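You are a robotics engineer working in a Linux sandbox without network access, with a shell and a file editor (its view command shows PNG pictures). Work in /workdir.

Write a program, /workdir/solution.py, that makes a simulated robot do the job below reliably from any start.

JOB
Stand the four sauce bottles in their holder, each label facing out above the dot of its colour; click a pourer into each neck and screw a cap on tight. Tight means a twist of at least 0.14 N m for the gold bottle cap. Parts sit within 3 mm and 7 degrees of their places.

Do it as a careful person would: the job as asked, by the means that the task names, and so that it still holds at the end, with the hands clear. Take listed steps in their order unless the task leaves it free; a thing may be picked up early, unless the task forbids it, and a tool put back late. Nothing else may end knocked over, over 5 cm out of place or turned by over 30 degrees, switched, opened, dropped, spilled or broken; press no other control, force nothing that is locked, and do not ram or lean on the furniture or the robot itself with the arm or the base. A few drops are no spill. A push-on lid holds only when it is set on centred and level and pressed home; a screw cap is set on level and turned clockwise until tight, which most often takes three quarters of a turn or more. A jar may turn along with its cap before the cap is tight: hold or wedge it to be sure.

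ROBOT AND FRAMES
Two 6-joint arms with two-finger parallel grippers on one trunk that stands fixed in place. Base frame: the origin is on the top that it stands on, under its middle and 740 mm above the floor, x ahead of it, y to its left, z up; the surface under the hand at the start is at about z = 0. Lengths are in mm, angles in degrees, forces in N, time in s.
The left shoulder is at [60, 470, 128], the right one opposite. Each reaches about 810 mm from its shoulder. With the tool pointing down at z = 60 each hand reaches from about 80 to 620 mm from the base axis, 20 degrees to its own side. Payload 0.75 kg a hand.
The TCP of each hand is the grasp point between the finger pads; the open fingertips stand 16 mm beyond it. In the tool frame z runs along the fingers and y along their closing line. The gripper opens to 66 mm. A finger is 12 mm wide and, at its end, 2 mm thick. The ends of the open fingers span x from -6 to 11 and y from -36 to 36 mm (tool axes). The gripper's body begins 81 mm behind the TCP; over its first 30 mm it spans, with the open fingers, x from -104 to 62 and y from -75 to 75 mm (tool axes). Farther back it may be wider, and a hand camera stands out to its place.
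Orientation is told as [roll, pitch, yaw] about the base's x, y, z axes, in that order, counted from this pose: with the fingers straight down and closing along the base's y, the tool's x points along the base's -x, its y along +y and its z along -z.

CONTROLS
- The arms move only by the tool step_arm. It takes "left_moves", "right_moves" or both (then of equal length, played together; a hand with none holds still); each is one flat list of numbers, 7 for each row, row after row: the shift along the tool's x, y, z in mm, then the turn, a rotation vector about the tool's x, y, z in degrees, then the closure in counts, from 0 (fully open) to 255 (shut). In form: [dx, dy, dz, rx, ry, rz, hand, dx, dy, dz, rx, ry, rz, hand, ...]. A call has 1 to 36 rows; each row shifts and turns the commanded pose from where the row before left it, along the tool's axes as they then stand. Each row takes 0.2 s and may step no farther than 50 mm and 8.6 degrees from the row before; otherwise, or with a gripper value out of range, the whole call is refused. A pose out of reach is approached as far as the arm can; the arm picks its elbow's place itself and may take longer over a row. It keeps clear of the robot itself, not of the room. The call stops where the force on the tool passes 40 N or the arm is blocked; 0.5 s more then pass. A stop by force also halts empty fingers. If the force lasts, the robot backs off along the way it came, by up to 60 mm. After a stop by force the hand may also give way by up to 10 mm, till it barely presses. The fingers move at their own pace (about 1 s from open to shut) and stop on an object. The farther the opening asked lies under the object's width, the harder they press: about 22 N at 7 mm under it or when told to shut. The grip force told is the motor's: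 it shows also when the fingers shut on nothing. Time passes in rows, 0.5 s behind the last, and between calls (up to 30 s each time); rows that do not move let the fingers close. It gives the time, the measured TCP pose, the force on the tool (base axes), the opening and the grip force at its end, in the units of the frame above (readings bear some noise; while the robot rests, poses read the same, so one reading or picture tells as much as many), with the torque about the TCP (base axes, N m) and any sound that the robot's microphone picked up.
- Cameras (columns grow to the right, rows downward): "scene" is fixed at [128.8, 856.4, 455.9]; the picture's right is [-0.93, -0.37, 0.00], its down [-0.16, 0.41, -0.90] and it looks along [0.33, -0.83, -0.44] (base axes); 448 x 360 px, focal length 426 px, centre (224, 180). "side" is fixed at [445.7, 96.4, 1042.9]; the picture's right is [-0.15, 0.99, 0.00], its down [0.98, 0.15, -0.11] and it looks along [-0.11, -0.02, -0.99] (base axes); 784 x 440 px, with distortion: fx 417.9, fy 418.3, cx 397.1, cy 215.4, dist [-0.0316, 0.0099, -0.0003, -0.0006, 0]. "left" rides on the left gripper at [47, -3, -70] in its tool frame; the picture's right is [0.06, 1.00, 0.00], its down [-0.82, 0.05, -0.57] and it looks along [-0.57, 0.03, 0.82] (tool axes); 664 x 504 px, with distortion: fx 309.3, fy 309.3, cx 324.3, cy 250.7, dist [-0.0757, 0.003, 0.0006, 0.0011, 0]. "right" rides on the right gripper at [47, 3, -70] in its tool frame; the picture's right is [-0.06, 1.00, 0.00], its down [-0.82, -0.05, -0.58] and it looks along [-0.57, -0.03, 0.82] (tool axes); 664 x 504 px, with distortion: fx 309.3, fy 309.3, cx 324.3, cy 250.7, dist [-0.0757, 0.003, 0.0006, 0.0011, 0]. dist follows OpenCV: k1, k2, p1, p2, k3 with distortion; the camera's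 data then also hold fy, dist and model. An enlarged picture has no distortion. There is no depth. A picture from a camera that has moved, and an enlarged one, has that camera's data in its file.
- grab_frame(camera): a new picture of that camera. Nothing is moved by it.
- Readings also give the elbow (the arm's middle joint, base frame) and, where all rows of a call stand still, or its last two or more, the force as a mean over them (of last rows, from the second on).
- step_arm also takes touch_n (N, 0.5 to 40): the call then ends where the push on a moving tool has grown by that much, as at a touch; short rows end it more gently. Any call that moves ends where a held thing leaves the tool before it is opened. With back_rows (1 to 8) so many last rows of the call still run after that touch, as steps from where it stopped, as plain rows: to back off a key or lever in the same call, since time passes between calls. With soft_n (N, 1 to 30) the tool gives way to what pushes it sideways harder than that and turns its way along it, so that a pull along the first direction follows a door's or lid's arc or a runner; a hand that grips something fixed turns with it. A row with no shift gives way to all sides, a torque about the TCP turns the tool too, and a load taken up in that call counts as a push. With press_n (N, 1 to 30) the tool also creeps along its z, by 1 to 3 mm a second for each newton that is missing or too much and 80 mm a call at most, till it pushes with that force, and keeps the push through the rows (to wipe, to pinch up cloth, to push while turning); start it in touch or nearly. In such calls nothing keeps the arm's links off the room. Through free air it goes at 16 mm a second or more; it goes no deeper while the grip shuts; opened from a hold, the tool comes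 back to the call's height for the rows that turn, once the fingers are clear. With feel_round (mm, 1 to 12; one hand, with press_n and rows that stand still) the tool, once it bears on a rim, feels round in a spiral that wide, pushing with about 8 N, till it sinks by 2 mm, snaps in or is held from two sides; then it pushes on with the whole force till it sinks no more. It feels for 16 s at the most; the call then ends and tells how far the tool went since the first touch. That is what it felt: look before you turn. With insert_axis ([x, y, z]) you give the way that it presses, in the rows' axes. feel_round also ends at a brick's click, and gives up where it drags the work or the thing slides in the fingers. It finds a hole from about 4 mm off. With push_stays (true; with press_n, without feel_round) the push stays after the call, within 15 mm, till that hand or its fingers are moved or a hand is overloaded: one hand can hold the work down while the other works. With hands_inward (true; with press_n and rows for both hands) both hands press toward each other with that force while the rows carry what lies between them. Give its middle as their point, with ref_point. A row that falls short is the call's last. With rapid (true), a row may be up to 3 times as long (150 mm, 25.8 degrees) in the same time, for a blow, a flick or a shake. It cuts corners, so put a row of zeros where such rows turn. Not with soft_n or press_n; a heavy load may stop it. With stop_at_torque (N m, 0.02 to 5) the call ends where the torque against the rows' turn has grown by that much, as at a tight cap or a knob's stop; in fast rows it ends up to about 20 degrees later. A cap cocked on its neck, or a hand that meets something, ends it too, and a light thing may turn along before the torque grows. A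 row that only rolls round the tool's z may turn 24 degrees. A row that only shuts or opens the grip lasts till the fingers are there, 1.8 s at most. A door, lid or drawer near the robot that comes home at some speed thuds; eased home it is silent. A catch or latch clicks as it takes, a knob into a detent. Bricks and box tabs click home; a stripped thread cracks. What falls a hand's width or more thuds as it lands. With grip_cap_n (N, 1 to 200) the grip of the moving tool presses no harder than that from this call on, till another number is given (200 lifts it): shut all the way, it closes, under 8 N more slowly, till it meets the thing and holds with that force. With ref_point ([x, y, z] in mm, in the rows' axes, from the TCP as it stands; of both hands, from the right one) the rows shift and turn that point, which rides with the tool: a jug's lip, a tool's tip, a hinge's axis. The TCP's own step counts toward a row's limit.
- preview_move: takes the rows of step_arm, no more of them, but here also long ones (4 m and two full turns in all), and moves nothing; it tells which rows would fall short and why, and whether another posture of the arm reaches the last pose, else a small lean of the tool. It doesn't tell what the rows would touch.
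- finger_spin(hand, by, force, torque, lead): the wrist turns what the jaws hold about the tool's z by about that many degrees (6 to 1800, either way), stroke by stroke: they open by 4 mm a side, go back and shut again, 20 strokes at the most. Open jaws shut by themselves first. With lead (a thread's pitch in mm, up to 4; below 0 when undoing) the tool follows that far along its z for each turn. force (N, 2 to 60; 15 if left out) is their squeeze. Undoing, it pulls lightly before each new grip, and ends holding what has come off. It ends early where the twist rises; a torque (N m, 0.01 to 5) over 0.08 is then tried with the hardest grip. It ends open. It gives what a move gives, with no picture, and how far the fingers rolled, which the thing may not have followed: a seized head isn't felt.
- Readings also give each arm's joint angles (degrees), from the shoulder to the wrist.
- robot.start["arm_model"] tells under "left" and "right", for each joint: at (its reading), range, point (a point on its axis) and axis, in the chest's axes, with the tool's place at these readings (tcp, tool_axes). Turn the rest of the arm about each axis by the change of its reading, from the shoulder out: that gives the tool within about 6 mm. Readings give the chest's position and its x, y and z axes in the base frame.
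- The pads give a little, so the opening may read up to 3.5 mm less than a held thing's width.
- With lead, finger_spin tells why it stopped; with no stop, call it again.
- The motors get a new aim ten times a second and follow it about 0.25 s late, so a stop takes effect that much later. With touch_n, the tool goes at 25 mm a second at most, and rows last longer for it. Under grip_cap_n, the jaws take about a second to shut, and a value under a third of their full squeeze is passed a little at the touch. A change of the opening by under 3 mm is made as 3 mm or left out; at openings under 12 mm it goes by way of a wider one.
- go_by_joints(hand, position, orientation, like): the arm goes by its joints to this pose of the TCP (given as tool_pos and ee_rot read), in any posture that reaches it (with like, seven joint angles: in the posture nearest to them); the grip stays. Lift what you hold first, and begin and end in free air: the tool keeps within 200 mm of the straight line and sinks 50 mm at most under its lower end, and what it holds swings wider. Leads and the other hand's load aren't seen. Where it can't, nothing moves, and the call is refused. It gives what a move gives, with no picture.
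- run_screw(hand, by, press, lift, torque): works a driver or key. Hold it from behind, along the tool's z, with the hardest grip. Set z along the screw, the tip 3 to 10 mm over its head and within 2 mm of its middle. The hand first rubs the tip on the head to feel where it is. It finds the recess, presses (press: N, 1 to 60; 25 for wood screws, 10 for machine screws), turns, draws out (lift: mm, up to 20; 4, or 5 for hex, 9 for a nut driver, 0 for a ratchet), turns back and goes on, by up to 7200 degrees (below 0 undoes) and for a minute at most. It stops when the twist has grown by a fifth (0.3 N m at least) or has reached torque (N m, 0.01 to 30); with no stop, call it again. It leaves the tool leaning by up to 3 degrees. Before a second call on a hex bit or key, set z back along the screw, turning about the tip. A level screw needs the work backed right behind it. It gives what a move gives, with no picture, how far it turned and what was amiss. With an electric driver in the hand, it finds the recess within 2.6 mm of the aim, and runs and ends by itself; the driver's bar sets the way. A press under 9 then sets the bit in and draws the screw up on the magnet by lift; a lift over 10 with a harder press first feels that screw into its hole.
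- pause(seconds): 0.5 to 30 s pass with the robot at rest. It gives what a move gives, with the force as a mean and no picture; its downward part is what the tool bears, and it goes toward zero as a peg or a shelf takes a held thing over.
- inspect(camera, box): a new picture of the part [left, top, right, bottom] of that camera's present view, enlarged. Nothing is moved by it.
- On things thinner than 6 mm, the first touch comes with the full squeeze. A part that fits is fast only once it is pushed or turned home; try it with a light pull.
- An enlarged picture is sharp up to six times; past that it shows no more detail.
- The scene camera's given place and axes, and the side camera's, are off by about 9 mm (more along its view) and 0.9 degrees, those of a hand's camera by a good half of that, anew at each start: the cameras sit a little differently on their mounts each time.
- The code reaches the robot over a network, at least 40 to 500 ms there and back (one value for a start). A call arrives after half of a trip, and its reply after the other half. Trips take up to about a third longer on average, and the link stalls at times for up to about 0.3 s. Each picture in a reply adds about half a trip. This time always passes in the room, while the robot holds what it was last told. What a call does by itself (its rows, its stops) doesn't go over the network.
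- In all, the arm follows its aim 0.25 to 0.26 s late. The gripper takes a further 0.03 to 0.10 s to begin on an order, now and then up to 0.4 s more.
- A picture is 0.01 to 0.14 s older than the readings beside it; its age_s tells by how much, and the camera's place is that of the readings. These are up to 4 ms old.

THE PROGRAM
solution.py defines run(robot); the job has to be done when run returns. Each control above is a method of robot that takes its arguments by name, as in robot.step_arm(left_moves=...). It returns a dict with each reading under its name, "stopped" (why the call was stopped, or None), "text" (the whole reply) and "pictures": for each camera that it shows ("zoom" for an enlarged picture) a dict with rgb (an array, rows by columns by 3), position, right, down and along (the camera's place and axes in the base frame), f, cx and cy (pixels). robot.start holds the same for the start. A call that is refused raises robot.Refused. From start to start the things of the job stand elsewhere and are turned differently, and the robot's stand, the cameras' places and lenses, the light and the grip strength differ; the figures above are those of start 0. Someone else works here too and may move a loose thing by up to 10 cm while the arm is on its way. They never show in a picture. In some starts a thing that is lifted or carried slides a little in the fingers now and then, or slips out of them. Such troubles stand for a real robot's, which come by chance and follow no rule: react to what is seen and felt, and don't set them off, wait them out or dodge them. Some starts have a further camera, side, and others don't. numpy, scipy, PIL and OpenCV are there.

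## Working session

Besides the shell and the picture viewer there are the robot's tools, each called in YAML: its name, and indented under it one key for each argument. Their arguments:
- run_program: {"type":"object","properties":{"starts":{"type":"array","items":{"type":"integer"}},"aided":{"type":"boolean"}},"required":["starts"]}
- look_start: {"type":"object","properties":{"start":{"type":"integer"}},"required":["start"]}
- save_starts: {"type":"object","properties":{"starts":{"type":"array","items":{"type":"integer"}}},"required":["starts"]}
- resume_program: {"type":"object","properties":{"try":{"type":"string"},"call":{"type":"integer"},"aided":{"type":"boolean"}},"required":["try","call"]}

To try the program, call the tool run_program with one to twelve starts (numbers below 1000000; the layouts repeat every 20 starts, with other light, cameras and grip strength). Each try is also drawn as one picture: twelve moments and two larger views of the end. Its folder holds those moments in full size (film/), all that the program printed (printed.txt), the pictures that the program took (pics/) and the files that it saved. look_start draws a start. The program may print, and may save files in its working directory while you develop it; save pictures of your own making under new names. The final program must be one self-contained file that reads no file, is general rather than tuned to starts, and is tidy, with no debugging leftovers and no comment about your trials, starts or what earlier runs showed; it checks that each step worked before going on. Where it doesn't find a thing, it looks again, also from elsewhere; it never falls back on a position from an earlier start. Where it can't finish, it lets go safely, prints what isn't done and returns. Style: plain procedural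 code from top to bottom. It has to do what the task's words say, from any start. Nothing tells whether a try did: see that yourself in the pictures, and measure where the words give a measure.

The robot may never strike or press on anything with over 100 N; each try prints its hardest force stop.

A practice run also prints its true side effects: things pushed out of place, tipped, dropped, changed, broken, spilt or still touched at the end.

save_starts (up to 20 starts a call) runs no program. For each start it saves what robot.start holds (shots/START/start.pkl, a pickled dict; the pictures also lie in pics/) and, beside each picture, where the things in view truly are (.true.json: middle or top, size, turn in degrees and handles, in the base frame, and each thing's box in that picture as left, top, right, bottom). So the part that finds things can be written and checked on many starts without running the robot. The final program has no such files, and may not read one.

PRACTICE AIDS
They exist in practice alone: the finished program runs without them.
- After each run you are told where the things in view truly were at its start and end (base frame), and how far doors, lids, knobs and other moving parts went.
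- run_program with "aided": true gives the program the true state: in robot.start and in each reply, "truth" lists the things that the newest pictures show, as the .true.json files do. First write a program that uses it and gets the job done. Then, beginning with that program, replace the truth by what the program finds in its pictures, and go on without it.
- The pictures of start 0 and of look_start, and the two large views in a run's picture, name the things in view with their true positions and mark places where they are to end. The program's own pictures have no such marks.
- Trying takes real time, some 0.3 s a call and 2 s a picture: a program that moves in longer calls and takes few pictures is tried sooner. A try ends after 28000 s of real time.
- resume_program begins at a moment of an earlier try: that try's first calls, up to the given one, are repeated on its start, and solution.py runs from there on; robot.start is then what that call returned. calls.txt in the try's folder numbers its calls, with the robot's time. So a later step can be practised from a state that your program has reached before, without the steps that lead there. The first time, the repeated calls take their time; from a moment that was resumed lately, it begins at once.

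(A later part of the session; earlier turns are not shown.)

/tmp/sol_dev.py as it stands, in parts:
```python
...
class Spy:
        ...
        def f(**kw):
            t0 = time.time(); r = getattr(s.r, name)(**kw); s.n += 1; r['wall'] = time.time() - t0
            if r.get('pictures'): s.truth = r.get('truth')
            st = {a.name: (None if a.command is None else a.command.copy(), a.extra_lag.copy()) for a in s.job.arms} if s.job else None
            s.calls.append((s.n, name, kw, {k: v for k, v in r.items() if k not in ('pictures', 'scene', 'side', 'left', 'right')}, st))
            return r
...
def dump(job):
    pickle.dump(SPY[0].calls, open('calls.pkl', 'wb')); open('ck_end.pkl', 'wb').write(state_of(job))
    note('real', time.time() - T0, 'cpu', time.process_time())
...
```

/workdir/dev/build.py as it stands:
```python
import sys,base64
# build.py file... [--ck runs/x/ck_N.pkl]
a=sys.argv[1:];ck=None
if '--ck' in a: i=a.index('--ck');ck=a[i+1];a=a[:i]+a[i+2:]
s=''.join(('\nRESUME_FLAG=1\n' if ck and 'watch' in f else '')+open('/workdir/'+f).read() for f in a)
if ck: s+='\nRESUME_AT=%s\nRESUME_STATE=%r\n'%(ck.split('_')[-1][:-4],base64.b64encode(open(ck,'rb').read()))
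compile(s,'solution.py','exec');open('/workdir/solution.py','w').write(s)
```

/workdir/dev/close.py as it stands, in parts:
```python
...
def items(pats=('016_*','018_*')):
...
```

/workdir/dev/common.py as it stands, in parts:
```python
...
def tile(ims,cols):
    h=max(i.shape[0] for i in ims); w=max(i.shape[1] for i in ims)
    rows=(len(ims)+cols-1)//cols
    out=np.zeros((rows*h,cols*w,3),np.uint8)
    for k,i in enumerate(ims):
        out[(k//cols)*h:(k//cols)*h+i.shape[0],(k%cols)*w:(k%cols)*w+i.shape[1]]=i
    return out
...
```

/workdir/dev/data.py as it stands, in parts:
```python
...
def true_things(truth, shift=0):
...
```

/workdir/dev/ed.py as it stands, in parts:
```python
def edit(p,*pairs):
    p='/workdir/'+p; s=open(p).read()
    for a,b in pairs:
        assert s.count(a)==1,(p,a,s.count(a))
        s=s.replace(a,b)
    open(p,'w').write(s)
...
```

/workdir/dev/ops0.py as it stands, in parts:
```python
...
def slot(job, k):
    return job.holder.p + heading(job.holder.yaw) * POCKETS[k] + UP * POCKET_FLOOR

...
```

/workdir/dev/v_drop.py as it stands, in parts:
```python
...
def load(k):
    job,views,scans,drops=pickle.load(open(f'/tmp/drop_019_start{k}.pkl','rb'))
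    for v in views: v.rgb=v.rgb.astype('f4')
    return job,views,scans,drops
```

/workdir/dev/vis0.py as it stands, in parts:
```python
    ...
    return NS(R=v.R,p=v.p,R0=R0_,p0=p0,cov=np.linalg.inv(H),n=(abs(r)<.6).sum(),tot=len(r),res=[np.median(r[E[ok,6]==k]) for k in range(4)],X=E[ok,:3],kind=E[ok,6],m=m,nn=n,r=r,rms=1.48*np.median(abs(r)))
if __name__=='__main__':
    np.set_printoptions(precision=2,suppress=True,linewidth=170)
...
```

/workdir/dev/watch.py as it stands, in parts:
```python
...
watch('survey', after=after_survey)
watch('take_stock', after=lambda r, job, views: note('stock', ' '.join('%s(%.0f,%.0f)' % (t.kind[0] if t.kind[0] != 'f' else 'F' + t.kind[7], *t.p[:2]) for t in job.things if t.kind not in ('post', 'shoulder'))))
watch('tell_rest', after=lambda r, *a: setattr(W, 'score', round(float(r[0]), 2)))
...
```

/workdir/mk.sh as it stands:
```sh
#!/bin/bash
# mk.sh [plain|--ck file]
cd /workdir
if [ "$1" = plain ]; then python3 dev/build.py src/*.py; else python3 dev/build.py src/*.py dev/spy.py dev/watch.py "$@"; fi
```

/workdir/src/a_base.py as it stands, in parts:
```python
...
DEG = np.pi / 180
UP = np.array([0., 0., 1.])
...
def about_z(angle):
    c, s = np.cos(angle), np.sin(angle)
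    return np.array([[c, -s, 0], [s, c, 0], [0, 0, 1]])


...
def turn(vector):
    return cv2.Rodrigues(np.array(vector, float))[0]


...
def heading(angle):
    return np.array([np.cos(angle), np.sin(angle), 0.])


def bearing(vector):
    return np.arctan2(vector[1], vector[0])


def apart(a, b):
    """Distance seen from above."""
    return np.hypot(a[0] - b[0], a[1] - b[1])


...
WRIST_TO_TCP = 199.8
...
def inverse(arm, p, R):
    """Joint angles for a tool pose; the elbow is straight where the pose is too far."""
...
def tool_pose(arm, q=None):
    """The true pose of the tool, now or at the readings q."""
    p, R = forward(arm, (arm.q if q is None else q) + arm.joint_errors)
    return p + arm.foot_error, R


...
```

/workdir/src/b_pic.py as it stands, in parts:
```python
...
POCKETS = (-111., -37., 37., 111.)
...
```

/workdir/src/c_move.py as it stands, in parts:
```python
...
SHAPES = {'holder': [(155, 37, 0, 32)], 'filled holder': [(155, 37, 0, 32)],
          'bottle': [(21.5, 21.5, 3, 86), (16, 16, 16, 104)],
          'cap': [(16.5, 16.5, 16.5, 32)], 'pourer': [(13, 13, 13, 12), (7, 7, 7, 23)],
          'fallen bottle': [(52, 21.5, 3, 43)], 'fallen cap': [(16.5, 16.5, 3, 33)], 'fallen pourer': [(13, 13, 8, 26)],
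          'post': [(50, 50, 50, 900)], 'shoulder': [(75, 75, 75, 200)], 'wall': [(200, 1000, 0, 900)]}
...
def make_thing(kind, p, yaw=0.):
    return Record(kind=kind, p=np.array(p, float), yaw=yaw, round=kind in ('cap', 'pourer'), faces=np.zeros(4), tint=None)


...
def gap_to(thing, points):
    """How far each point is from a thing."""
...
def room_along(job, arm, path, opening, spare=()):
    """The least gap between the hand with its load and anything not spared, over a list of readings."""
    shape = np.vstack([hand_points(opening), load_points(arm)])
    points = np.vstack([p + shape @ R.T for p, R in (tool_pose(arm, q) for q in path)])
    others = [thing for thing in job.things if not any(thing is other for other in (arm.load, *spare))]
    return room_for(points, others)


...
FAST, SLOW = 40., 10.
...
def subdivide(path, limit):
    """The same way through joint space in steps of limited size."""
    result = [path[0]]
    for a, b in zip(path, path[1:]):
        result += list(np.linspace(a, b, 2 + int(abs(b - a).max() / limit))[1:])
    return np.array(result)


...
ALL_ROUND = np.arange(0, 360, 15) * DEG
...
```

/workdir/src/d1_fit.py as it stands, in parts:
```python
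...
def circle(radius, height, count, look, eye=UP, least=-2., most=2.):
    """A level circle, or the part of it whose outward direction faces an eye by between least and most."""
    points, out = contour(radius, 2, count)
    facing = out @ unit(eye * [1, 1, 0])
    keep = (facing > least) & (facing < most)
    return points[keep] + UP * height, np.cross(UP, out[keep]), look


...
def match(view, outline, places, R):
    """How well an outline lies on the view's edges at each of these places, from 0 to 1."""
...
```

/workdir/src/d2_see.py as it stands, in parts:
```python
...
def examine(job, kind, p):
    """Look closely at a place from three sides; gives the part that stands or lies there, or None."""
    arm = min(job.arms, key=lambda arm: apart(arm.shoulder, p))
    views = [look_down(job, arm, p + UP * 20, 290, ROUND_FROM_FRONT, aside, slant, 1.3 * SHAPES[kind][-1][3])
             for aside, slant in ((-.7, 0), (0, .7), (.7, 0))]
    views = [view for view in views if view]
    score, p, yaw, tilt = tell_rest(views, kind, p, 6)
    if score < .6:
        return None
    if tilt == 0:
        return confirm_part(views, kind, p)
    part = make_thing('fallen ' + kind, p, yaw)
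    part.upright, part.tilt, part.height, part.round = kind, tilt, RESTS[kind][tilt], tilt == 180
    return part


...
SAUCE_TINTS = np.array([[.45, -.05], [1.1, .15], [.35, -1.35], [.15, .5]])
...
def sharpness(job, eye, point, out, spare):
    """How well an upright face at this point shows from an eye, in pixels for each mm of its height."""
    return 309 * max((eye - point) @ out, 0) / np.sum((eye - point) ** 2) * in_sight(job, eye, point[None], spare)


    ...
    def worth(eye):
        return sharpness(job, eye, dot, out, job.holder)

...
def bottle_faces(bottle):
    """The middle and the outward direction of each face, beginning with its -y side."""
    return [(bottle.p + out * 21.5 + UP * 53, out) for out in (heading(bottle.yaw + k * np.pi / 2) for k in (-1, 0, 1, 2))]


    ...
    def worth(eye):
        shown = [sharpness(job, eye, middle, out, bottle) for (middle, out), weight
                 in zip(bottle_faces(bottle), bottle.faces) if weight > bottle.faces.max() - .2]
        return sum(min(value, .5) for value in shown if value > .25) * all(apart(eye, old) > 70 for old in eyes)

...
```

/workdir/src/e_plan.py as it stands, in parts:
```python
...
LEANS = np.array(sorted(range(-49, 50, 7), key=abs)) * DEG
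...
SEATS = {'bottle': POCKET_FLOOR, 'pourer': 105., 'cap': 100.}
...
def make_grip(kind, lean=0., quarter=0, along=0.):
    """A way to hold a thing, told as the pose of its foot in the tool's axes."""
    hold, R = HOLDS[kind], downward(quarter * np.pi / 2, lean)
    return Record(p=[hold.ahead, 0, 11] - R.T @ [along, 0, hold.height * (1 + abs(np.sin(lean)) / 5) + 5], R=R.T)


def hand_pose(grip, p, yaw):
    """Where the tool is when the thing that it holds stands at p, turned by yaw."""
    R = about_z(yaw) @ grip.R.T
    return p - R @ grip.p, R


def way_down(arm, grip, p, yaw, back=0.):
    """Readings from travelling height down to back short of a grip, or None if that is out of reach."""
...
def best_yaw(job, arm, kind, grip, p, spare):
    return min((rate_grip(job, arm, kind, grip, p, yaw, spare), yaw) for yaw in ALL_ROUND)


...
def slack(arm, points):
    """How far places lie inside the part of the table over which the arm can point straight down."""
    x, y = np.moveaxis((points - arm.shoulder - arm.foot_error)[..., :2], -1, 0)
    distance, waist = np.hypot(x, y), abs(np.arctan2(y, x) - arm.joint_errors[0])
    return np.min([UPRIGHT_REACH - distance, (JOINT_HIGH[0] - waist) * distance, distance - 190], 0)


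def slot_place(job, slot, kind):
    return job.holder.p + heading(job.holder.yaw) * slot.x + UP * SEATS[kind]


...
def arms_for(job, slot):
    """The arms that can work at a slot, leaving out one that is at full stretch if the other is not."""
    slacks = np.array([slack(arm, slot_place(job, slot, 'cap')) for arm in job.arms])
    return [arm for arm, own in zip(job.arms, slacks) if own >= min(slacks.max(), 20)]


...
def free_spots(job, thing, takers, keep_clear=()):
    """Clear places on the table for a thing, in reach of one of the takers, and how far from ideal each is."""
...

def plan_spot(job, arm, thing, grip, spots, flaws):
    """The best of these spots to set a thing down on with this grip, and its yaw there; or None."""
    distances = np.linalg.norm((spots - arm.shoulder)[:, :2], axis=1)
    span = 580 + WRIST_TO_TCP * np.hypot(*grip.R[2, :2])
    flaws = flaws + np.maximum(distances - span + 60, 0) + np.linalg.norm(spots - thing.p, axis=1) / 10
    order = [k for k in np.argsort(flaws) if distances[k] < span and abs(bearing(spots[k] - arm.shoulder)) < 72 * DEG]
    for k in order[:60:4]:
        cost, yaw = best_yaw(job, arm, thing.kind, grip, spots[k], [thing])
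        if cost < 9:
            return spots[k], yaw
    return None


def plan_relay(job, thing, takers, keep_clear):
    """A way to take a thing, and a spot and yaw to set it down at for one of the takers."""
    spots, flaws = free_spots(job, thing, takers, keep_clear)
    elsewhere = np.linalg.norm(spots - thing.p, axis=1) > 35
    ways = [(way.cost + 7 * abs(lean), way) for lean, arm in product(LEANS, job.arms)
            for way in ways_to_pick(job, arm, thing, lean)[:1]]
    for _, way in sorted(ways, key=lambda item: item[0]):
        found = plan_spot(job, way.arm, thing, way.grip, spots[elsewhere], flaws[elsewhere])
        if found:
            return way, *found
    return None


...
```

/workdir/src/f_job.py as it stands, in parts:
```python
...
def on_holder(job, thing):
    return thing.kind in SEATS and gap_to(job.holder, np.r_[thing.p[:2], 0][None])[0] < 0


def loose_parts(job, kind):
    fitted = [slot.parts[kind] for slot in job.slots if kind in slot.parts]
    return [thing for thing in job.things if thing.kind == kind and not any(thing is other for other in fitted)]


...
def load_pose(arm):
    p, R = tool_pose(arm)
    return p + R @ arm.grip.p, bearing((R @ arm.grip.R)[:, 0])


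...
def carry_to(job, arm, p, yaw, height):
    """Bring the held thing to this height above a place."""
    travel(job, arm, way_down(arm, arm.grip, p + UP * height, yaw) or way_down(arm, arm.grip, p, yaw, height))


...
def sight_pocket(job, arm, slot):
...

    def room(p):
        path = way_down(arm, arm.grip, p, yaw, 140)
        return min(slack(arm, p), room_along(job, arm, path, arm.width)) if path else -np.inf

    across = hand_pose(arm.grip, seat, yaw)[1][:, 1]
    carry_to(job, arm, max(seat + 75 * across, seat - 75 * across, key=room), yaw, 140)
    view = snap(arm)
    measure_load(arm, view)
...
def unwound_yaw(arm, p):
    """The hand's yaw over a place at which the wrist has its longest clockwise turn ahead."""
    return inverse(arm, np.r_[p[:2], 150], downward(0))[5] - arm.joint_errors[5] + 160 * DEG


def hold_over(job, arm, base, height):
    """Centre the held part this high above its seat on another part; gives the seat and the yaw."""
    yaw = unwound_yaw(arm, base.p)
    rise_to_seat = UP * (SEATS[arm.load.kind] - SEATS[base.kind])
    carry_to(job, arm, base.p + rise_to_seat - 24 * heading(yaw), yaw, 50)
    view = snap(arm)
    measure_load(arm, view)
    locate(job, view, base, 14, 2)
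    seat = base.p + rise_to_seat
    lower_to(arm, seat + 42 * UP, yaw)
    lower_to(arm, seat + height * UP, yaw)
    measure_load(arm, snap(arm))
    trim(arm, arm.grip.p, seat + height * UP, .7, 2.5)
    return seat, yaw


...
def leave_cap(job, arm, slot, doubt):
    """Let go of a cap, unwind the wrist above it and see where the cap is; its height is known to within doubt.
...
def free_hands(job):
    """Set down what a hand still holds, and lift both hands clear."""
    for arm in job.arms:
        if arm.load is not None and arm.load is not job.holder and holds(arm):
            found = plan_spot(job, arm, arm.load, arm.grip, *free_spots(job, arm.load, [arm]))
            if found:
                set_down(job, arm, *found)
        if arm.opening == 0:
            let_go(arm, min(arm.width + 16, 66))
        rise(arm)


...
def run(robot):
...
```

```bash
cd /workdir && cat > /tmp/st5.py <<'E'
import glob,pickle,re,numpy as np,os
rows=[]
for d in sorted(glob.glob('/workdir/runs/03[13]_*')+glob.glob('/workdir/runs/02[145]_*')):
    if not os.path.exists(d+'/say.txt'): continue
    L=open(d+'/say.txt').read().split('\n'); C={c[0]:c for c in pickle.load(open(d+'/calls.pkl','rb'))}
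    kind=arm=None
    for i,l in enumerate(L):
        m=re.match(r'\d+ PICK (\w+) (\w+)',l)
        if m: kind,arm=m.groups()
        if kind=='bottle' and 'locate holder' in l and 'in hand' in L[i+1] and 'trim' in L[i+2]:
            n=int(L[i+2].split()[0]); c=C[n+1]; r=c[3]; r0=C[n][3] if arm+'_tool_pos' in C[n][3] else C[n-1][3]
            mv=np.array(c[2][arm+'_moves']).reshape(-1,7)[:,:3].sum(0)
            dp=np.array(r[arm+'_tool_pos'])-r0[arm+'_tool_pos']
            feel='feel' in L[i+4] or 'feel' in L[i+3]; bad=any('TROUBLE' in x for x in L[i+3:i+7])
            err=re.search(r'err \[(.*?)\]',L[i+1]); e=np.array(err.group(1).split(),float)
            errh=np.array(re.search(r'err \[(.*?)\]',l).group(1).split(),float)
            rows.append((os.path.basename(d),n,feel,bad,dp,r[arm+'_force'][2],np.hypot(*(e-errh)[:2]),L[i+2].split('trim')[1]))
print(len(rows),sum(r[2] for r in rows),sum(r[3] for r in rows))
for r in rows:
    if r[2] or r[3]: print(r[0],r[1],r[2],r[3],r[4].round(1),r[5],round(r[6],1),r[7])
ok=[r for r in rows if not r[2] and not r[3]]
print('lateral',np.percentile([np.hypot(*r[4][:2]) for r in ok],[10,50,90,99]).round(1),'dz',np.percentile([r[4][2] for r in ok],[1,10,50,90,99]).round(1),'F',np.percentile([r[5] for r in ok],[10,50,90,99]).round(1),'err',np.percentile([r[6] for r in ok],[50,90,99]).round(1))
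E
python3 /tmp/st5.py
```

```text
241 23 3
021_start36 120 True False [ -1.2   0.7 -14.6] 30.2 1.5  [-1.57  1.35 -0.01] 5
021_start47 98 True False [  0.2  -0.4 -18.3] 35.5 0.9  [-0.84 -0.19 -1.18] 0
021_start9 89 True False [  0.3   1.1 -15. ] 34.1 0.9  [-0.09  0.66  0.84] 0
021_start9 154 True False [ 1.1  2.  -9.7] 34.1 1.2  [-0.17  0.85  4.69] 2
024_start44 189 True False [ -0.1   0.  -16.9] 31.5 1.5  [-0.74  0.63 -2.85] 0
024_start51 179 True False [  0.1   0.1 -18.8] 34.5 0.8  [ 0.17  0.   -2.55] 0
024_start73 172 True False [  0.1   0.1 -15.2] 28.8 1.9  [ 0.31 -0.12  0.15] 0
024_start81 255 True False [ -1.2   0.5 -13.6] 14.8 1.0  [-0.88  0.04  0.25] 0
024_start97 96 True False [ -1.4   2.  -11.8] 35.8 3.3  [ 0.77 -0.06  1.09] 0
025_start157 212 True False [ -1.8  -1.1 -16.5] 29.8 2.1  [-0.9  -0.39 -2.69] 2
025_start97 91 True False [ -0.5   0.4 -17.3] 35.0 1.9  [-0.14  0.56 -2.48] 0
025_start97 136 True False [  1.1  -0.8 -18. ] 25.4 2.6  [-0.13 -0.67 -2.86] 1
025_start97 265 True False [ -0.6  -1.2 -13.8] 29.5 1.4  [ 0.32 -0.82  0.32] 2
031_start135 191 True False [  0.4   0.5 -11.5] 29.1 0.9  [-0.11  0.52  4.21] 3
031_start155 115 True False [ -0.3   1.  -10.3] 28.4 1.5  [0.1  0.38 4.36] 2
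031_start155 192 True False [ -0.1   0.7 -15.9] 29.1 0.4  [-0.85 -0.13 -0.97] 0
031_start160 144 True False [ -0.2  -1.1 -10.4] 35.8 1.9  [ 0.01 -0.39  4.13] 3
031_start171 142 True True [  1.8   0.9 -10. ] 31.9 2.2  [0.44 0.38 1.94] 2
031_start173 494 True True [ -1.3   2.6 -14.1] 25.6 1.9  [0.4  0.44 0.34] 1
033_start207 105 False True [ -0.9  -1.6 -25. ] -9.8 0.4  [-0.31 -0.32  1.95] 5
033_start212 157 True False [ -0.6   0.3 -12.9] 26.7 2.0  [-0.41  0.75  1.1 ] 0
033_start215 122 True False [ -1.6  -0.9 -13.1] 28.6 1.6  [-1.74 -1.18  1.59] 5
033_start215 345 True False [  0.8  -1.4 -15.2] 32.1 2.2  [ 0.35 -0.58 -0.31] 0
033_start216 155 True False [  1.   -0.7 -11.2] 25.5 1.2  [0.86 0.37 4.79] 2
lateral [0.2 0.8 1.7 2.5] dz [-36.3 -34.8 -32.2 -29.2 -27.9] F [10.7 13.9 16.4 19.2] err [1.1 2.1 2.7]
```

```bash
cd /workdir && cat dev/common.py | head -30; cat > /tmp/lay.py <<'E'
exec(open('/workdir/dev/data.py').read())
from common import load
L=[]
for n in range(20):
    s,T=load(n); T=true_things(T); L.append(T)
    print(n,len(T),end='; ')
print()
pickle.dump([[(t.kind,t.name,t.p,t.yaw) for t in T] for T in L],open('/tmp/layouts.pkl','wb'))
import collections
P=collections.defaultdict(list)
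for T in L:
    for t in T: P[t.name].append(np.r_[t.p[:2],min(apart(t.p,(60,470)),apart(t.p,(60,-470))),apart(t.p,(0,0))])
for k,v in P.items():
    v=np.array(v); print(k,len(v),v.min(0),v.max(0))
G=collections.defaultdict(list)
for T in L:
    for a in T:
        for b in T:
            if a is not b and a.kind in SEATS:
                G[a.kind,b.kind].append(gap_to(b,a.p[None]+5*UP)[0]-SHAPES[a.kind][0][0])
for k,v in G.items(): print(k,np.sort(v)[:8].round())
print('holder-leaflet',np.sort([min(gap_to(l,(h.p+np.array([[x,y,5] for x in(-155,155) for y in(-37,37)])@about_z(h.yaw).T)))for T in L for h in T if h.kind=='holder' for l in T if l.kind=='leaflet']).round())
print('holder-post',np.sort([gap_to(h,np.array([[0,0,5.]]))[0] for T in L for h in T if h.kind=='holder']).round())
print('yaw',np.sort([h.yaw/DEG for T in L for h in T if h.kind=='holder']).round())
E
python3 /tmp/lay.py
```

```text
import pickle, json, glob, numpy as np, cv2
def load(n):
    s=pickle.load(open(f'/workdir/shots/{n}/start.pkl','rb'))
    things=[]
    for f in sorted(glob.glob(f'/workdir/shots/{n}/pics/*.true.json')):
        for t in json.load(open(f))['things']:
            if not any(t['name']==u['name'] and t['centre']==u['centre'] for u in things):
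                things.append(t)
    return s,things
def tile(ims,cols):
    h=max(i.shape[0] for i in ims); w=max(i.shape[1] for i in ims)
    rows=(len(ims)+cols-1)//cols
    out=np.zeros((rows*h,cols*w,3),np.uint8)
    for k,i in enumerate(ims):
        out[(k//cols)*h:(k//cols)*h+i.shape[0],(k%cols)*w:(k%cols)*w+i.shape[1]]=i
    return out
def save(name,rgb):
    cv2.imwrite(name,rgb[:,:,::-1])
0 14; 1 14; 2 14; 3 13; 4 14; 5 14; 6 14; 7 13; 8 14; 9 14; 10 14; 11 14; 12 14; 13 14; 14 14; 15 14; 16 14; 17 14; 18 14; 19 14; 
oak bottle holder 20 [ 171.   -190.    322.62  204.41] [427.   210.   570.66 432.83]
chocolate sauce bottle 20 [ 181.   -455.    172.68  207.62] [576.    48.   595.37 639.24]
raspberry sauce bottle 20 [110.    73.   174.93 165.02] [510.   469.   550.78 673.96]
lemon sauce bottle 20 [ 161.   -415.    198.88  179.78] [547.   108.   558.11 634.23]
blueberry sauce bottle 20 [ 97.   128.   212.08 226.74] [668.   434.   644.56 715.37]
white pourer 80 [ 85.   -93.   142.24 178.53] [612.   529.   611.42 712.25]
gold bottle cap 80 [  91.   -452.    153.17  125.78] [537.    69.   657.62 662.97]
bottling leaflet 18 [ 441.06 -116.65  560.3   441.18] [570.   153.   688.82 574.62]
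('bottle', 'holder') [26. 28. 34. 42. 51. 55. 58. 60.]
('bottle', 'bottle') [38. 42. 50. 54. 57. 59. 63. 63.]
('bottle', 'pourer') [21. 32. 34. 35. 37. 39. 40. 45.]
('bottle', 'cap') [38. 43. 44. 47. 48. 49. 49. 49.]
('bottle', 'leaflet') [21. 24. 27. 29. 35. 35. 44. 47.]
('pourer', 'holder') [32. 33. 34. 36. 42. 42. 43. 43.]
('pourer', 'bottle') [21. 24. 28. 29. 30. 33. 33. 44.]
('pourer', 'pourer') [25. 25. 26. 26. 28. 28. 36. 36.]
('pourer', 'cap') [ 50.  62.  65.  66.  78.  88.  94. 122.]
('pourer', 'leaflet') [12. 27. 27. 31. 35. 38. 48. 52.]
('cap', 'holder') [28. 33. 38. 39. 45. 46. 46. 48.]
('cap', 'bottle') [31. 38. 40. 43. 43. 44. 44. 45.]
('cap', 'pourer') [ 50.  62.  65.  66.  78.  88.  94. 122.]
('cap', 'cap') [34. 34. 36. 36. 36. 36. 38. 38.]
('cap', 'leaflet') [16. 20. 27. 42. 43. 46. 48. 50.]
holder-leaflet [ 12.  15.  28.  35.  44.  49.  49.  57.  59.  74.  75.  96.  97. 103. 122. 124. 133. 158.]
holder-post [ 68.  79. 115. 147. 162. 169. 173. 174. 184. 215. 228. 231. 255. 294. 338. 343. 344. 347. 376. 388.]
yaw [-179. -178.  -91.  -87.  -84.   -4.   -1.    3.    3.    5.   19.   90.   91.   92.   96.  119.  128.  146.  166.  170.]
```

```bash
cd /workdir && cat > dev/mock2.py <<'E'
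"""Runs the job's logic on made-up layouts, with ideal arms and ideal seeing."""
exec(open('/workdir/dev/data.py').read())
from common import load
import time,traceback,collections
cv2.setNumThreads(1)
LAY=pickle.load(open('/tmp/layouts.pkl','rb'))
POOL=collections.defaultdict(list)
for T in LAY:
    for k,name,p,yaw in T: POOL[name].append((k,p,yaw))
def rim(t):
    hx,hy=SHAPES[t.kind][0][:2]; a=np.linspace(-1,1,21)
    if t.round: return t.p+5*UP+hx*np.array([heading(x*np.pi) for x in a])
    return t.p+np.array([[x*hx,y*hy,5] for x in a for y in(-1,1)]+[[x*hx,y*hy,5] for y in a for x in(-1,1)])@about_z(t.yaw).T
def layout(seed):
    rng=np.random.default_rng(seed)
    things=[make_thing('post',(0,0,0)),make_thing('shoulder',(60,470,0)),make_thing('shoulder',(60,-470,0))]
    k,p,yaw=POOL['bottling leaflet'][rng.integers(18)]; things.append(make_thing(k,p+np.r_[rng.normal(0,15),rng.normal(0,40),0],yaw))
    things+=[make_thing('wall',(things[-1].p[0]+440,0,0)),make_thing('wall',(0,900,0),np.pi/2),make_thing('wall',(0,-900,0),-np.pi/2)]
    for name in ['oak bottle holder']+[n+' sauce bottle' for n in ('chocolate','raspberry','lemon','blueberry')]+['white pourer']*4+['gold bottle cap']*4:
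        while 1:
            k,p,yaw=POOL[name][rng.integers(len(POOL[name]))]
            t=make_thing(k,p*[1,1,0]+np.r_[rng.normal(0,35,2),0],rng.uniform(-np.pi,np.pi) if k!='holder' or rng.random()<.5 else yaw+rng.normal(0,.05)); t.name=name
            if t.p[0]>80 and apart(t.p,(0,0))<720 and min(apart(t.p,(60,470)),apart(t.p,(60,-470)))<665 and all(gap_to(o,rim(t)).min()>{'leaflet':10,'post':15 if k=='holder' else 55,'shoulder':50}.get(o.kind,22) for o in things): break
        things.append(t)
    return things
M=Record()
def step(arm,rows,**k):
    p,R=tool_pose(arm)
    for r in rows: p=p+R@np.array(r[:3],float); R=R@turn(np.array(r[3:6])*DEG)
    q=inverse(arm,p,R); q[5]=arm.q[5]+sum(r[5] for r in rows)*DEG; arm.q=q
    arm.width=arm.opening or 42
    return {'stopped':None,'heard':'snap'}
def follow(arm,path,speed=0,free=True):
    job=M.job; path=subdivide([arm.q]+list(path),3*DEG)
    if speed in (0,FAST) and len(path)>8:
        keep=job.things
        job.things=[t for t in keep if not(t is job.handled)and not (on_holder(job,t) and job.handled is job.holder)]
        r=room_along(job,arm,path,arm.opening or 30)
        job.things=keep
        if r<M.room[0]: M.room=(round(r),[f.name for f in traceback.extract_stack()[-5:-1]])
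    arm.q=path[-1]
def find_command(arm): pass
def trim(*a): return np.zeros(3)
def snap(arm):
    p,R=tool_pose(arm); return Record(arm=arm,q=arm.q,p=p+R@arm.mount[0],R=R@arm.mount[1])
def snap_enlarged(arm,*a): return snap(arm)
def hide_fingers(v,*a): return v
def locate(job,view,thing,*a): pass
def locate_neighbours(*a): pass
def holds(arm): return True
def measure_load(*a): return True
def seek_part(view,kind,p,*a): return Record(p=p,score=1)
def shows(*a): return True
def sauce_tint(view,p): return SAUCE_TINTS['crlb'.index(min((t for t in M.job.things if t.kind=='bottle'),key=lambda t:apart(t.p,p)).name[0])]
def weigh_faces(job,view,b):
    for k,(mid,out) in enumerate(bottle_faces(b)):
        if sharpness(job,view.p,mid,out,b)>.2: b.faces[k]+=.6 if k==0 else -.6
def twist(arm): arm.q[5]=152*DEG; return M.slot.turns>2
def screw_tight(job,arm,slot):
    slot.turns=3; leave_cap(job,arm,slot,1)
def look_over(job): M.log.append('LOOK')
def get_bearings(job):
    M.job=job; job.things=M.things; job.holder=h=[t for t in job.things if t.kind=='holder'][0]
    job.slots=[Record(x=x,colour=k,parts={},done=[]) for k,x in enumerate(POCKETS)]
    M.h0=h.p.copy(),h.yaw
_sd,_mh,_per=set_down,move_holder,persist
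def set_down(job,arm,*a): M.log.append(arm.load.kind[0]); _sd(job,arm,*a)
def move_holder(job,way,st): M.log.append('H(%.0f,%.0f)'%(apart(st[-1].p,job.holder.p),(st[-1].yaw-job.holder.yaw)/DEG)); _mh(job,way,st)
def print(*a,**k): M.said=' '.join(map(str,a))
START=load(0)[0]
def one(seed):
    M.things=layout(seed); M.log=[]; M.room=(99,''); t0=time.time()
    run(Record(start=START,Refused=KeyError)); job=M.job
    return '%d %s %s %s %s %.0fs\n'%(seed,M.said[:4],' '.join(M.log),dict(collections.Counter(job.troubles)) or '',M.room if M.room[0]<3 else '',time.time()-t0)
if __name__=='__main__':
    for seed in eval(sys.argv[1]): sys.stdout.write(one(seed)); sys.stdout.flush()
E
OMP_NUM_THREADS=1 OPENBLAS_NUM_THREADS=1 timeout 500 python3 dev/mock2.py 'range(6)'
```

```text
0 Done H(39,-3) b p p c c   44s
1 Done b b p c c c c   49s
2 Done b b p c c c   42s
3 Done b p p p c c c   39s
4 Done H(28,-9) b b p c c c   47s
5 Not  H(21,-15) b b LOOK LOOK LOOK LOOK LOOK LOOK LOOK LOOK c c {'no way was found to fetch a pourer': 8}  96s
```

```bash
cd /workdir && export OMP_NUM_THREADS=1 OPENBLAS_NUM_THREADS=1; (nohup python3 dev/mock2.py 'range(6,90,2)' > /tmp/m0.txt 2>&1 &) ; (nohup python3 dev/mock2.py 'range(7,90,2)' > /tmp/m1.txt 2>&1 &); cat > /tmp/show.py <<'E'
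__name__='x'
exec(open('/workdir/dev/mock2.py').read())
def draw(things,title):
    im=np.full((420,640,3),255,'u1')
    def px(p): return (int(320-p[1]/2),int(400-p[0]/2))
    for t in things:
        if t.kind=='wall': continue
        if t.kind=='leaflet': pts=t.p+np.array([[0,-210,0],[0,210,0],[190,210,0],[190,-210,0]])@about_z(t.yaw).T
        elif t.kind in('post','shoulder') or t.round: pts=t.p+SHAPES[t.kind][0][0]*np.array([heading(a) for a in ALL_ROUND])
        else: hx,hy=SHAPES[t.kind][0][:2]; pts=t.p+np.array([[-hx,-hy,0],[hx,-hy,0],[hx,hy,0],[-hx,hy,0]])@about_z(t.yaw).T
        cv2.polylines(im,[np.array([px(p) for p in pts])],True,{'cap':(0,160,200),'pourer':(255,0,0),'bottle':(0,0,255)}.get(t.kind,(0,0,0)),1)
    for s in(-1,1): cv2.circle(im,px((60,470*s)),275,(200,200,200),1)
    cv2.putText(im,title,(5,15),0,.5,(0,0,0),1); return im
ims=[]
for seed in eval(sys.argv[1]):
    T=layout(seed); ims.append(draw(T,str(seed)))
    if len(sys.argv)>2: sys.stdout.write(str(seed)+' '+' '.join('%s(%.0f,%.0f)'%(t.kind[0],*t.p[:2]) for t in T[3:] if t.kind!='wall')+'\n')
cv2.imwrite('/workdir/view/a.png',tile(ims,min(3,len(ims))))
E
python3 /tmp/show.py '[5]' 1
```

```text
5 l(439,54) h(237,23) b(213,-296) b(372,297) b(350,-269) b(503,403) p(257,145) p(436,309) p(264,447) p(337,365) c(174,-219) c(176,-126) c(394,-362) c(295,-164)
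```

View /workdir/view/a.png

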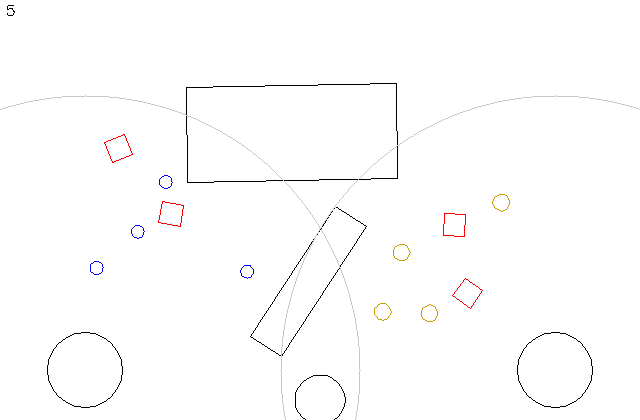

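```bash
cd /workdir && cat > /tmp/dbg.py <<'E'
__name__='x'
exec(open('/workdir/dev/mock2.py').read())
import builtins
seed=int(sys.argv[1])
_p=persist
def persist(job,action,*a):
    ok=_p(job,action,*a)
    if not ok:
        for arm in job.arms: arm.robot=None
        pickle.dump(job,open(f'/tmp/job_{seed}.pkl','wb')); builtins.print(job.troubles,M.log,action.__name__); sys.exit()
    return ok
one(seed)
E
python3 /tmp/dbg.py 5; cat > /tmp/d2.py <<'E'
exec(open('/workdir/dev/data.py').read())
job=pickle.load(open('/tmp/job_5.pkl','rb'))
print([(len(s.done),[a.name for a in arms_for(job,s)]) for s in job.slots])
t=loose_parts(job,'pourer')[0]; print([x.p for x in loose_parts(job,'pourer')])
L,Rr=job.arms
spots,fl=free_spots(job,t,[Rr]); d=np.linalg.norm((spots-L.shoulder)[:,:2],axis=1)
for k in np.argsort(d)[:14]:
    print(spots[k],round(d[k]),round(fl[k]),round(bearing(spots[k]-L.shoulder)/DEG),[(round(l/DEG),round(c,1)) for l in LEANS for c in [best_yaw(job,L,'pourer',make_grip('pourer',l),spots[k],[t])[0]] if c<99])
E
python3 /tmp/d2.py
```

```text
['no way was found to fetch a pourer'] ['H(21,-15)', 'b', 'b'] advance
[(2, ['left']), (2, ['left']), (2, ['left', 'right']), (1, ['right'])]
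[array([256.79, 145.37,   0.  ])]
[195. -25.   0.] 513 75 -75 [(0, np.float64(18.7))]
[180. -40.   0.] 524 44 -77 [(-7, np.float64(34.7)), (7, np.float64(9.8)), (-14, np.float64(16.5)), (14, np.float64(8.8)), (21, np.float64(11.0)), (28, np.float64(27.8))]
[195. -40.   0.] 528 51 -75 [(-7, np.float64(19.6)), (7, np.float64(9.2)), (-14, np.float64(13.6)), (14, np.float64(12.8))]
[210. -40.   0.] 532 64 -74 [(0, np.float64(8.9)), (7, np.float64(16.6))]
[180. -55.   0.] 539 62 -77 [(-14, np.float64(9.7)), (14, np.float64(6.9)), (21, np.float64(11.6)), (28, np.float64(8.9)), (35, np.float64(29.1))]
[195. -55.   0.] 542 43 -76 [(-7, np.float64(11.9)), (7, np.float64(8.5)), (14, np.float64(8.6)), (21, np.float64(9.8))]
[210. -55.   0.] 546 44 -74 [(0, np.float64(8.9)), (-7, np.float64(11.2)), (7, np.float64(6.7)), (14, np.float64(10.9))]
[195. -70.   0.] 557 67 -76 [(-7, np.float64(9.2)), (7, np.float64(7.2)), (-14, np.float64(17.7)), (14, np.float64(6.2)), (21, np.float64(10.0)), (28, np.float64(34.7))]
[210. -70.   0.] 560 53 -74 [(0, np.float64(10.7)), (-7, np.float64(10.8)), (7, np.float64(7.2)), (14, np.float64(7.8)), (21, np.float64(12.4))]
[225. -70.   0.] 565 46 -73 [(0, np.float64(7.5)), (7, np.float64(7.9)), (14, np.float64(16.6))]
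[225. -85.   0.] 579 56 -73 [(0, np.float64(6.5)), (7, np.float64(7.1)), (14, np.float64(8.3)), (21, np.float64(12.1))]
[240. -85.   0.] 583 48 -72 [(0, np.float64(8.0)), (-7, np.float64(39.3)), (7, np.float64(13.3)), (14, np.float64(15.0))]
[ 240. -100.    0.] 598 46 -72 [(-7, np.float64(11.9)), (7, np.float64(6.3)), (14, np.float64(8.8)), (21, np.float64(10.9))]
[ 255. -100.    0.] 602 50 -71 [(-7, np.float64(10.2)), (7, np.float64(9.5))]
```

```bash
sleep 570; cat /tmp/m0.txt /tmp/m1.txt | sort -n | cut -c1-220
```

```text
6 Done b b c c c c   92s
7 Done H(16,0) b b p p c c   79s
8 Done H(20,0) b b b p p p   68s
9 Done H(56,15) b b p p c c c c H(56,-15)   88s
10 Done b b p c c c c   52s
11 Done b b p c c c   52s
12 Done b b b p c c c c   59s
13 Done b p c c c   49s
14 Done b b p c c c   45s
15 Done b p p c   32s
16 Done b p p c c   50s
17 Done H(36,6) b b p p c c   50s
18 Done H(43,15) b b b p p H(43,-15)   50s
19 Done b p p p c   53s
20 Done b b p p c c c   44s
21 Done b b c c c c   60s
22 Done H(25,9) b b p p p p c   57s
23 Done b b b b p c c c   48s
24 Done H(22,6) b b b p p p p   60s
25 Done b b c c c c   55s
26 Done b c c c   49s
27 Done H(43,27) b p c c H(43,-27)   50s
28 Done H(36,-18) b p c c c   53s
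29 Done H(30,9) b b b p p p p c c   70s
```

```bash
cd /workdir && python3 - <<'E'
import pickle,numpy as np
for n in (0,7,13):
    s=pickle.load(open(f'shots/{n}/start.pkl','rb'))
    if n==0: print([k for k in s]); print(s['arm_model']['left'])
    print(n,s['chest position'],s['chest axes'],[s['arm_model'][a]['joints'][k]['point'] if 'joints' in s['arm_model'][a] else None for a in('left','right') for k in (0,1)])
S=[pickle.load(open(f'shots/{n}/start.pkl','rb')) for n in range(20)]
print(np.ptp([s['chest position'] for s in S],0), np.ptp([s['chest axes'] for s in S],0).max())
E
```

```text
['stopped', 'text', 'clock', 'left_tool_pos', 'left_ee_rot', 'left_force', 'left_ft_torque', 'left_grip_width', 'left_grasp_force', 'left_joint angles', 'left_elbow', 'right_tool_pos', 'right_ee_rot', 'right_force', 'right_ft_torque', 'right_grip_width', 'right_grasp_force', 'right_joint angles', 'right_elbow', 'chest position', 'chest axes', 'pictures', 'arm_model']
{'at': [49.12, -1.38, 0.0, 80.35, -0.12, 101.45, 49.09], 'range': [[-175.0, 175.0], [-104.0, 70.0], [0.0, 0.0], [2.0, 178.0], [-175.0, 175.0], [-105.0, 126.0], [-175.0, 175.0]], 'point': [[60.0, 470.0, -48.0], [60.0, 470.0, 0.0], [60.0, 470.0, 0.0], [94.2, 430.4, 301.4], [222.7, 282.0, 339.6], [287.0, 207.8, 358.8], [286.6, 208.6, 254.0]], 'axis': [[0.0, 0.0, -1.0], [0.756, 0.6545, 0.0], [0.0, 0.0, 0.0], [0.756, 0.6545, 0.0], [-0.6424, 0.7421, -0.1913], [0.7558, 0.6548, 0.0021], [0.0032, -0.007, 1.0]], 'slides': [False, False, False, False, False, False, False], 'tcp': [286.4, 209.2, 159.0], 'tool_axes': [[-1.0, -0.0007, 0.0024], [-0.0007, 1.0, 0.007], [-0.0024, 0.007, -1.0]]}
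0 [-0.1, 0.1, 128.0] [[1.0, 0.0, 0.0], [0.0, 1.0, 0.0], [0.0, 0.0, 1.0]] [None, None, None, None]
7 [-0.0, -0.1, 128.0] [[1.0, 0.0004, 0.0], [-0.0004, 1.0, 0.0], [0.0, 0.0, 1.0]] [None, None, None, None]
13 [-0.0, -0.2, 128.0] [[1.0, 0.0, 0.0], [0.0, 1.0, 0.0], [0.0, 0.0, 1.0]] [None, None, None, None]
[0.3 0.5 0.4] 0.0004
```

```bash
cd /workdir && cat > /tmp/st6.py <<'E'
import glob,pickle,re,numpy as np,os,collections
cnt=collections.Counter(); n=0; picks=collections.Counter()
for d in sorted(glob.glob('/workdir/runs/03[13]_*')+glob.glob('/workdir/runs/02[145]_*')+glob.glob('/workdir/runs/01[68]_*')):
    if not os.path.exists(d+'/say.txt'): continue
    L=open(d+'/say.txt').read().split('\n'); n+=1; ev=[]
    for i,l in enumerate(L):
        m=re.match(r'(\d+) PICK ((?:fallen |filled )?\w+) (\w+)',l)
        if m: kind=m.group(2); picks[kind]+=1
        m=re.match(r'(\d+)   closed',l)
        if m: closed=int(m.group(1))
        if 'TROUBLE' in l and ('left the tool' in l or 'slipped' in l):
            ex=[x for x in L[i:i+8] if 'EXAMINE' in x]
            res=re.search(r'-> (\[\w+ ?\w*|None)',ex[0]).group(1) if ex else '-'
            ev.append('%s+%d%s'%(kind,int(l.split()[0])-closed,'F' if 'fallen' in res else 'u' if res!='None' else '?')); cnt[kind]+=1
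    if ev: print(os.path.basename(d),ev,'OK' if 'Done' in open(d+'/printed.txt').read()[:4] else 'FAIL')
print(n,cnt,picks)
E
python3 /tmp/st6.py
```

```text
018_start36 ['bottle+1u'] FAIL
018_start9 ['bottle+1u', 'bottle+1u'] OK
025_start135 ['bottle+1u'] FAIL
025_start97 ['bottle+1u'] OK
031_start163 ['bottle+1u'] OK
031_start166 ['bottle+1u', 'bottle+1u'] OK
031_start173 ['bottle+1F', 'fallen bottle+1F', 'bottle+1u'] FAIL
033_start207 ['bottle+1u'] OK
033_start215 ['bottle+1F'] OK
033_start217 ['bottle+1F'] OK
84 Counter({'bottle': 13, 'fallen bottle': 1}) Counter({'bottle': 512, 'cap': 495, 'pourer': 489, 'holder': 56, 'filled holder': 16, 'fallen bottle': 7, 'full': 6})
```

```bash
sleep 575; cat /tmp/m0.txt /tmp/m1.txt | sort -n | awk '$1>29' | cut -c1-220 | grep -E "Not|\{|\(.*\[" ; cat /tmp/m0.txt /tmp/m1.txt | wc -l
```

```text
50 Done b b b b b b p p c {"a place is out of the left arm's reach": 5}  47s
48
```

```bash
sleep 575; sleep 0; cat /tmp/m0.txt /tmp/m1.txt | sort -n | awk '$1>29' | cut -c1-220 | grep -E "Not|\{|\(.*\[" ; cat /tmp/m0.txt /tmp/m1.txt | wc -l
```

```text
50 Done b b b b b b p p c {"a place is out of the left arm's reach": 5}  47s
73 Not  b b p p p p p p p p p p c c {"a place is out of the right arm's reach": 8}  48s
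71
```

```bash
cd /workdir && sed -i 's/^_p=persist/_p=persist\nclass Trouble(Exception):\n    def __init__(s,*a): super().__init__(*a); builtins.print([(f.name,f.lineno) for f in traceback.extract_stack()[-6:-1]])/' /tmp/dbg.py && python3 /tmp/dbg.py 50; python3 /tmp/dbg.py 73; python3 /tmp/show.py '[50,73]' 1; cat > /tmp/d3.py <<'E'
exec(open('/workdir/dev/data.py').read())
for s in (50,73):
    job=pickle.load(open(f'/tmp/job_{s}.pkl','rb'))
    for a in job.arms:
        if a.load: print(s,a.name,a.q/DEG,load_pose(a),[(round(slack(a,slot_place(job,sl,'cap'))),len(sl.done)) for sl in job.slots],[slot_place(job,sl,'cap') for sl in job.slots])
E
python3 /tmp/d3.py
```

```text
[('advance', 530), ('stand_bottle', 330), ('sight_pocket', 300), ('carry_to', 179), ('travel', 198)]
["a place is out of the left arm's reach"] [] advance
[('advance', 530), ('set_pourer_in', 381), ('hold_over', 356), ('carry_to', 179), ('travel', 198)]
["a place is out of the right arm's reach"] ['b', 'b', 'p', 'p'] advance
50 l(434,16) h(272,-31) b(482,-273) b(381,132) b(386,-414) b(314,382) p(248,351) p(462,439) p(266,223) p(490,293) c(162,-115) c(232,-139) c(360,-281) c(180,-263)
73 l(453,-26) h(193,32) b(308,-509) b(314,108) b(312,-81) b(387,241) p(252,199) p(194,242) p(492,258) p(488,393) c(306,-285) c(131,-108) c(266,-240) c(236,-189)
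50 left [-19.44  -6.94 130.81   0.    56.13  27.31] (array([314.4 , 381.67,   0.  ]), np.float64(-0.8159227586005268)) [(-101, 0), (-29, 0), (42, 0), (27, 0)] [array([ 341.87, -116.95,  100.  ]), array([295.39, -59.37, 100.  ]), array([248.9 ,  -1.79, 100.  ]), array([202.42,  55.78, 100.  ])]
73 right [58.76 39.63 68.08  0.   72.29 -1.24] (array([330., -25.,   0.]), np.float64(-2.094395102393196)) [(38, 2), (8, 1), (-21, 2), (-73, 2)] [array([208.01, -77.71, 100.  ]), array([197.71,  -4.43, 100.  ]), array([187.4 ,  68.85, 100.  ]), array([177.09, 142.13, 100.  ])]
```

```bash
cd /workdir && python3 - <<'E'
exec(open('/workdir/dev/ed.py').read())
edit('src/e_plan.py',
("""def plan_spot(job, arm, thing, grip, spots, flaws):
    \"\"\"The best of these spots to set a thing down on with this grip, and its yaw there; or None.\"\"\"
    distances = np.linalg.norm((spots - arm.shoulder)[:, :2], axis=1)
    span = 580 + WRIST_TO_TCP * np.hypot(*grip.R[2, :2])
    flaws = flaws + np.maximum(distances - span + 60, 0) + np.linalg.norm(spots - thing.p, axis=1) / 10
    order = [k for k in np.argsort(flaws) if distances[k] < span and abs(bearing(spots[k] - arm.shoulder)) < 72 * DEG]
    for k in order[:60:4]:
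        cost, yaw = best_yaw(job, arm, thing.kind, grip, spots[k], [thing])
        if cost < 9:
""","""def plan_spot(job, arm, thing, grip, spots, flaws, cramped=False):
    \"\"\"The best of these spots to set a thing down on with this grip, and its yaw there; or None.

    With cramped, more spots are tried and less room will do.
    \"\"\"
    widest, stride, limit = (80 * DEG, 2, 16) if cramped else (72 * DEG, 4, 9)
    distances = np.linalg.norm((spots - arm.shoulder)[:, :2], axis=1)
    span = 580 + WRIST_TO_TCP * np.hypot(*grip.R[2, :2])
    flaws = flaws + np.maximum(distances - span + 60, 0) + np.linalg.norm(spots - thing.p, axis=1) / 10
    order = [k for k in np.argsort(flaws) if distances[k] < span and abs(bearing(spots[k] - arm.shoulder)) < widest]
    for k in order[:60:stride]:
        cost, yaw = best_yaw(job, arm, thing.kind, grip, spots[k], [thing])
        if cost < limit:
"""),
("""    for _, way in sorted(ways, key=lambda item: item[0]):
        found = plan_spot(job, way.arm, thing, way.grip, spots[elsewhere], flaws[elsewhere])
""","""    for cramped, (_, way) in product((False, True), sorted(ways, key=lambda item: item[0])):
        found = plan_spot(job, way.arm, thing, way.grip, spots[elsewhere], flaws[elsewhere], cramped)
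"""))
edit('src/f_job.py',
("""    def room(p):
        path = way_down(arm, arm.grip, p, yaw, 140)
        return min(slack(arm, p), room_along(job, arm, path, arm.width)) if path else -np.inf

    across = hand_pose(arm.grip, seat, yaw)[1][:, 1]
    carry_to(job, arm, max(seat + 75 * across, seat - 75 * across, key=room), yaw, 140)
""","""    def worth(p):
        path = way_down(arm, arm.grip, p, yaw, 140)
        return min(slack(arm, p), room_along(job, arm, path, arm.width)) + 3 * apart(p, seat) if path else -np.inf

    across = hand_pose(arm.grip, seat, yaw)[1][:, 1]
    carry_to(job, arm, max((seat + side * across for side in (75, -75, 45, -45)), key=worth), yaw, 140)
"""),
("""    yaw = unwound_yaw(arm, base.p)
    rise_to_seat = UP * (SEATS[arm.load.kind] - SEATS[base.kind])
    carry_to(job, arm, base.p + rise_to_seat - 24 * heading(yaw), yaw, 50)
""","""    yaw, outward = unwound_yaw(arm, base.p), heading(bearing(base.p - arm.shoulder))
    rise_to_seat = UP * (SEATS[arm.load.kind] - SEATS[base.kind])
    carry_to(job, arm, base.p + rise_to_seat + 24 * outward, yaw, 50)
"""),
("""            found = plan_spot(job, arm, arm.load, arm.grip, *free_spots(job, arm.load, [arm]))
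""","""            choice = job, arm, arm.load, arm.grip, *free_spots(job, arm.load, [arm])
            found = plan_spot(*choice) or plan_spot(*choice, cramped=True)
"""))
E
python3 - <<'E'
exec(open('/workdir/dev/data.py').read())
job=pickle.load(open('/tmp/job_73.pkl','rb'))
for a in job.arms:
    for p in (np.array([300,100*a.side,0.]),np.array([200,20.,0])):
        print(a.name,-heading(unwound_yaw(a,p)),heading(bearing(p-a.shoulder)))
E
export OMP_NUM_THREADS=1 OPENBLAS_NUM_THREADS=1; python3 dev/mock2.py '[5,50,73]'; cat /tmp/m0.txt /tmp/m1.txt | sort -n | awk '$1>73' | cut -c1-220 | grep -E "Not|\{|\(.*\[" ; cat /tmp/m0.txt /tmp/m1.txt | wc -l
```

```text
left [-0.22  0.97 -0.  ] [ 0.54 -0.84  0.  ]
left [ 0.05  1.   -0.  ] [ 0.3  -0.95  0.  ]
right [-0.8 -0.6 -0. ] [0.54 0.84 0.  ]
right [-0.59 -0.81 -0.  ] [0.27 0.96 0.  ]
5 Done H(21,-15) b b p c c   83s
50 Done b p p c   69s
73 Done b b p p c c   72s
75
```

```bash
cd /workdir && sed -i 's/rise_to_seat + 24 \* outward, yaw, 50/rise_to_seat - 24 * outward, yaw, 50/' src/f_job.py && grep -n "outward" src/f_job.py; export OMP_NUM_THREADS=1 OPENBLAS_NUM_THREADS=1; python3 dev/mock2.py '[73]'; sleep 240; cat /tmp/m0.txt /tmp/m1.txt | sort -n | awk '$1>73' | cut -c1-220 | grep -E "Not|\{|\(.*\[" ; cat /tmp/m0.txt /tmp/m1.txt | wc -l
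```

```text
354:    yaw, outward = unwound_yaw(arm, base.p), heading(bearing(base.p - arm.shoulder))
356:    carry_to(job, arm, base.p + rise_to_seat - 24 * outward, yaw, 50)
73 Done b b p p c c   64s
76 Not  H(36,21) b p LOOK LOOK LOOK LOOK LOOK LOOK LOOK {'no way was found to fetch a cap': 8}  454s
82
```

```bash
cd /workdir && export OMP_NUM_THREADS=1 OPENBLAS_NUM_THREADS=1; python3 /tmp/show.py '[76]' 1;  timeout 500 python3 /tmp/dbg.py 76; cat /tmp/m0.txt /tmp/m1.txt | sort -n | awk '$1>76' | cut -c1-220 | grep -E "Not|\{|\(.*\[" ; cat /tmp/m0.txt /tmp/m1.txt | wc -l
```

```text
76 l(523,-62) h(240,21) b(391,-209) b(500,481) b(167,-308) b(443,203) p(232,177) p(259,287) p(221,419) p(205,315) c(525,-475) c(264,-240) c(481,-438) c(295,-394)
89 Not  H(18,-9) b b p p LOOK LOOK LOOK LOOK LOOK LOOK LOOK LOOK {'no way was found to fetch a pourer': 8}  376s
84
```

View /workdir/view/a.png

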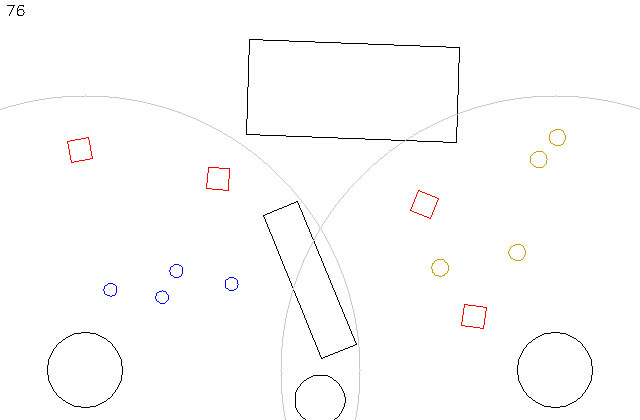

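```bash
cd /workdir && export OMP_NUM_THREADS=1 OPENBLAS_NUM_THREADS=1; sed -i 's/^START=load(0)\[0\]/START=load(0)[0]; PATIENCE=2/' dev/mock2.py; (nohup python3 dev/mock2.py '[89]+list(range(90,200,2))' > /tmp/m0.txt 2>&1 &) ; (nohup python3 dev/mock2.py '[76]+list(range(91,200,2))' > /tmp/m1.txt 2>&1 &); ./mk.sh
```

```text
(no output)
```

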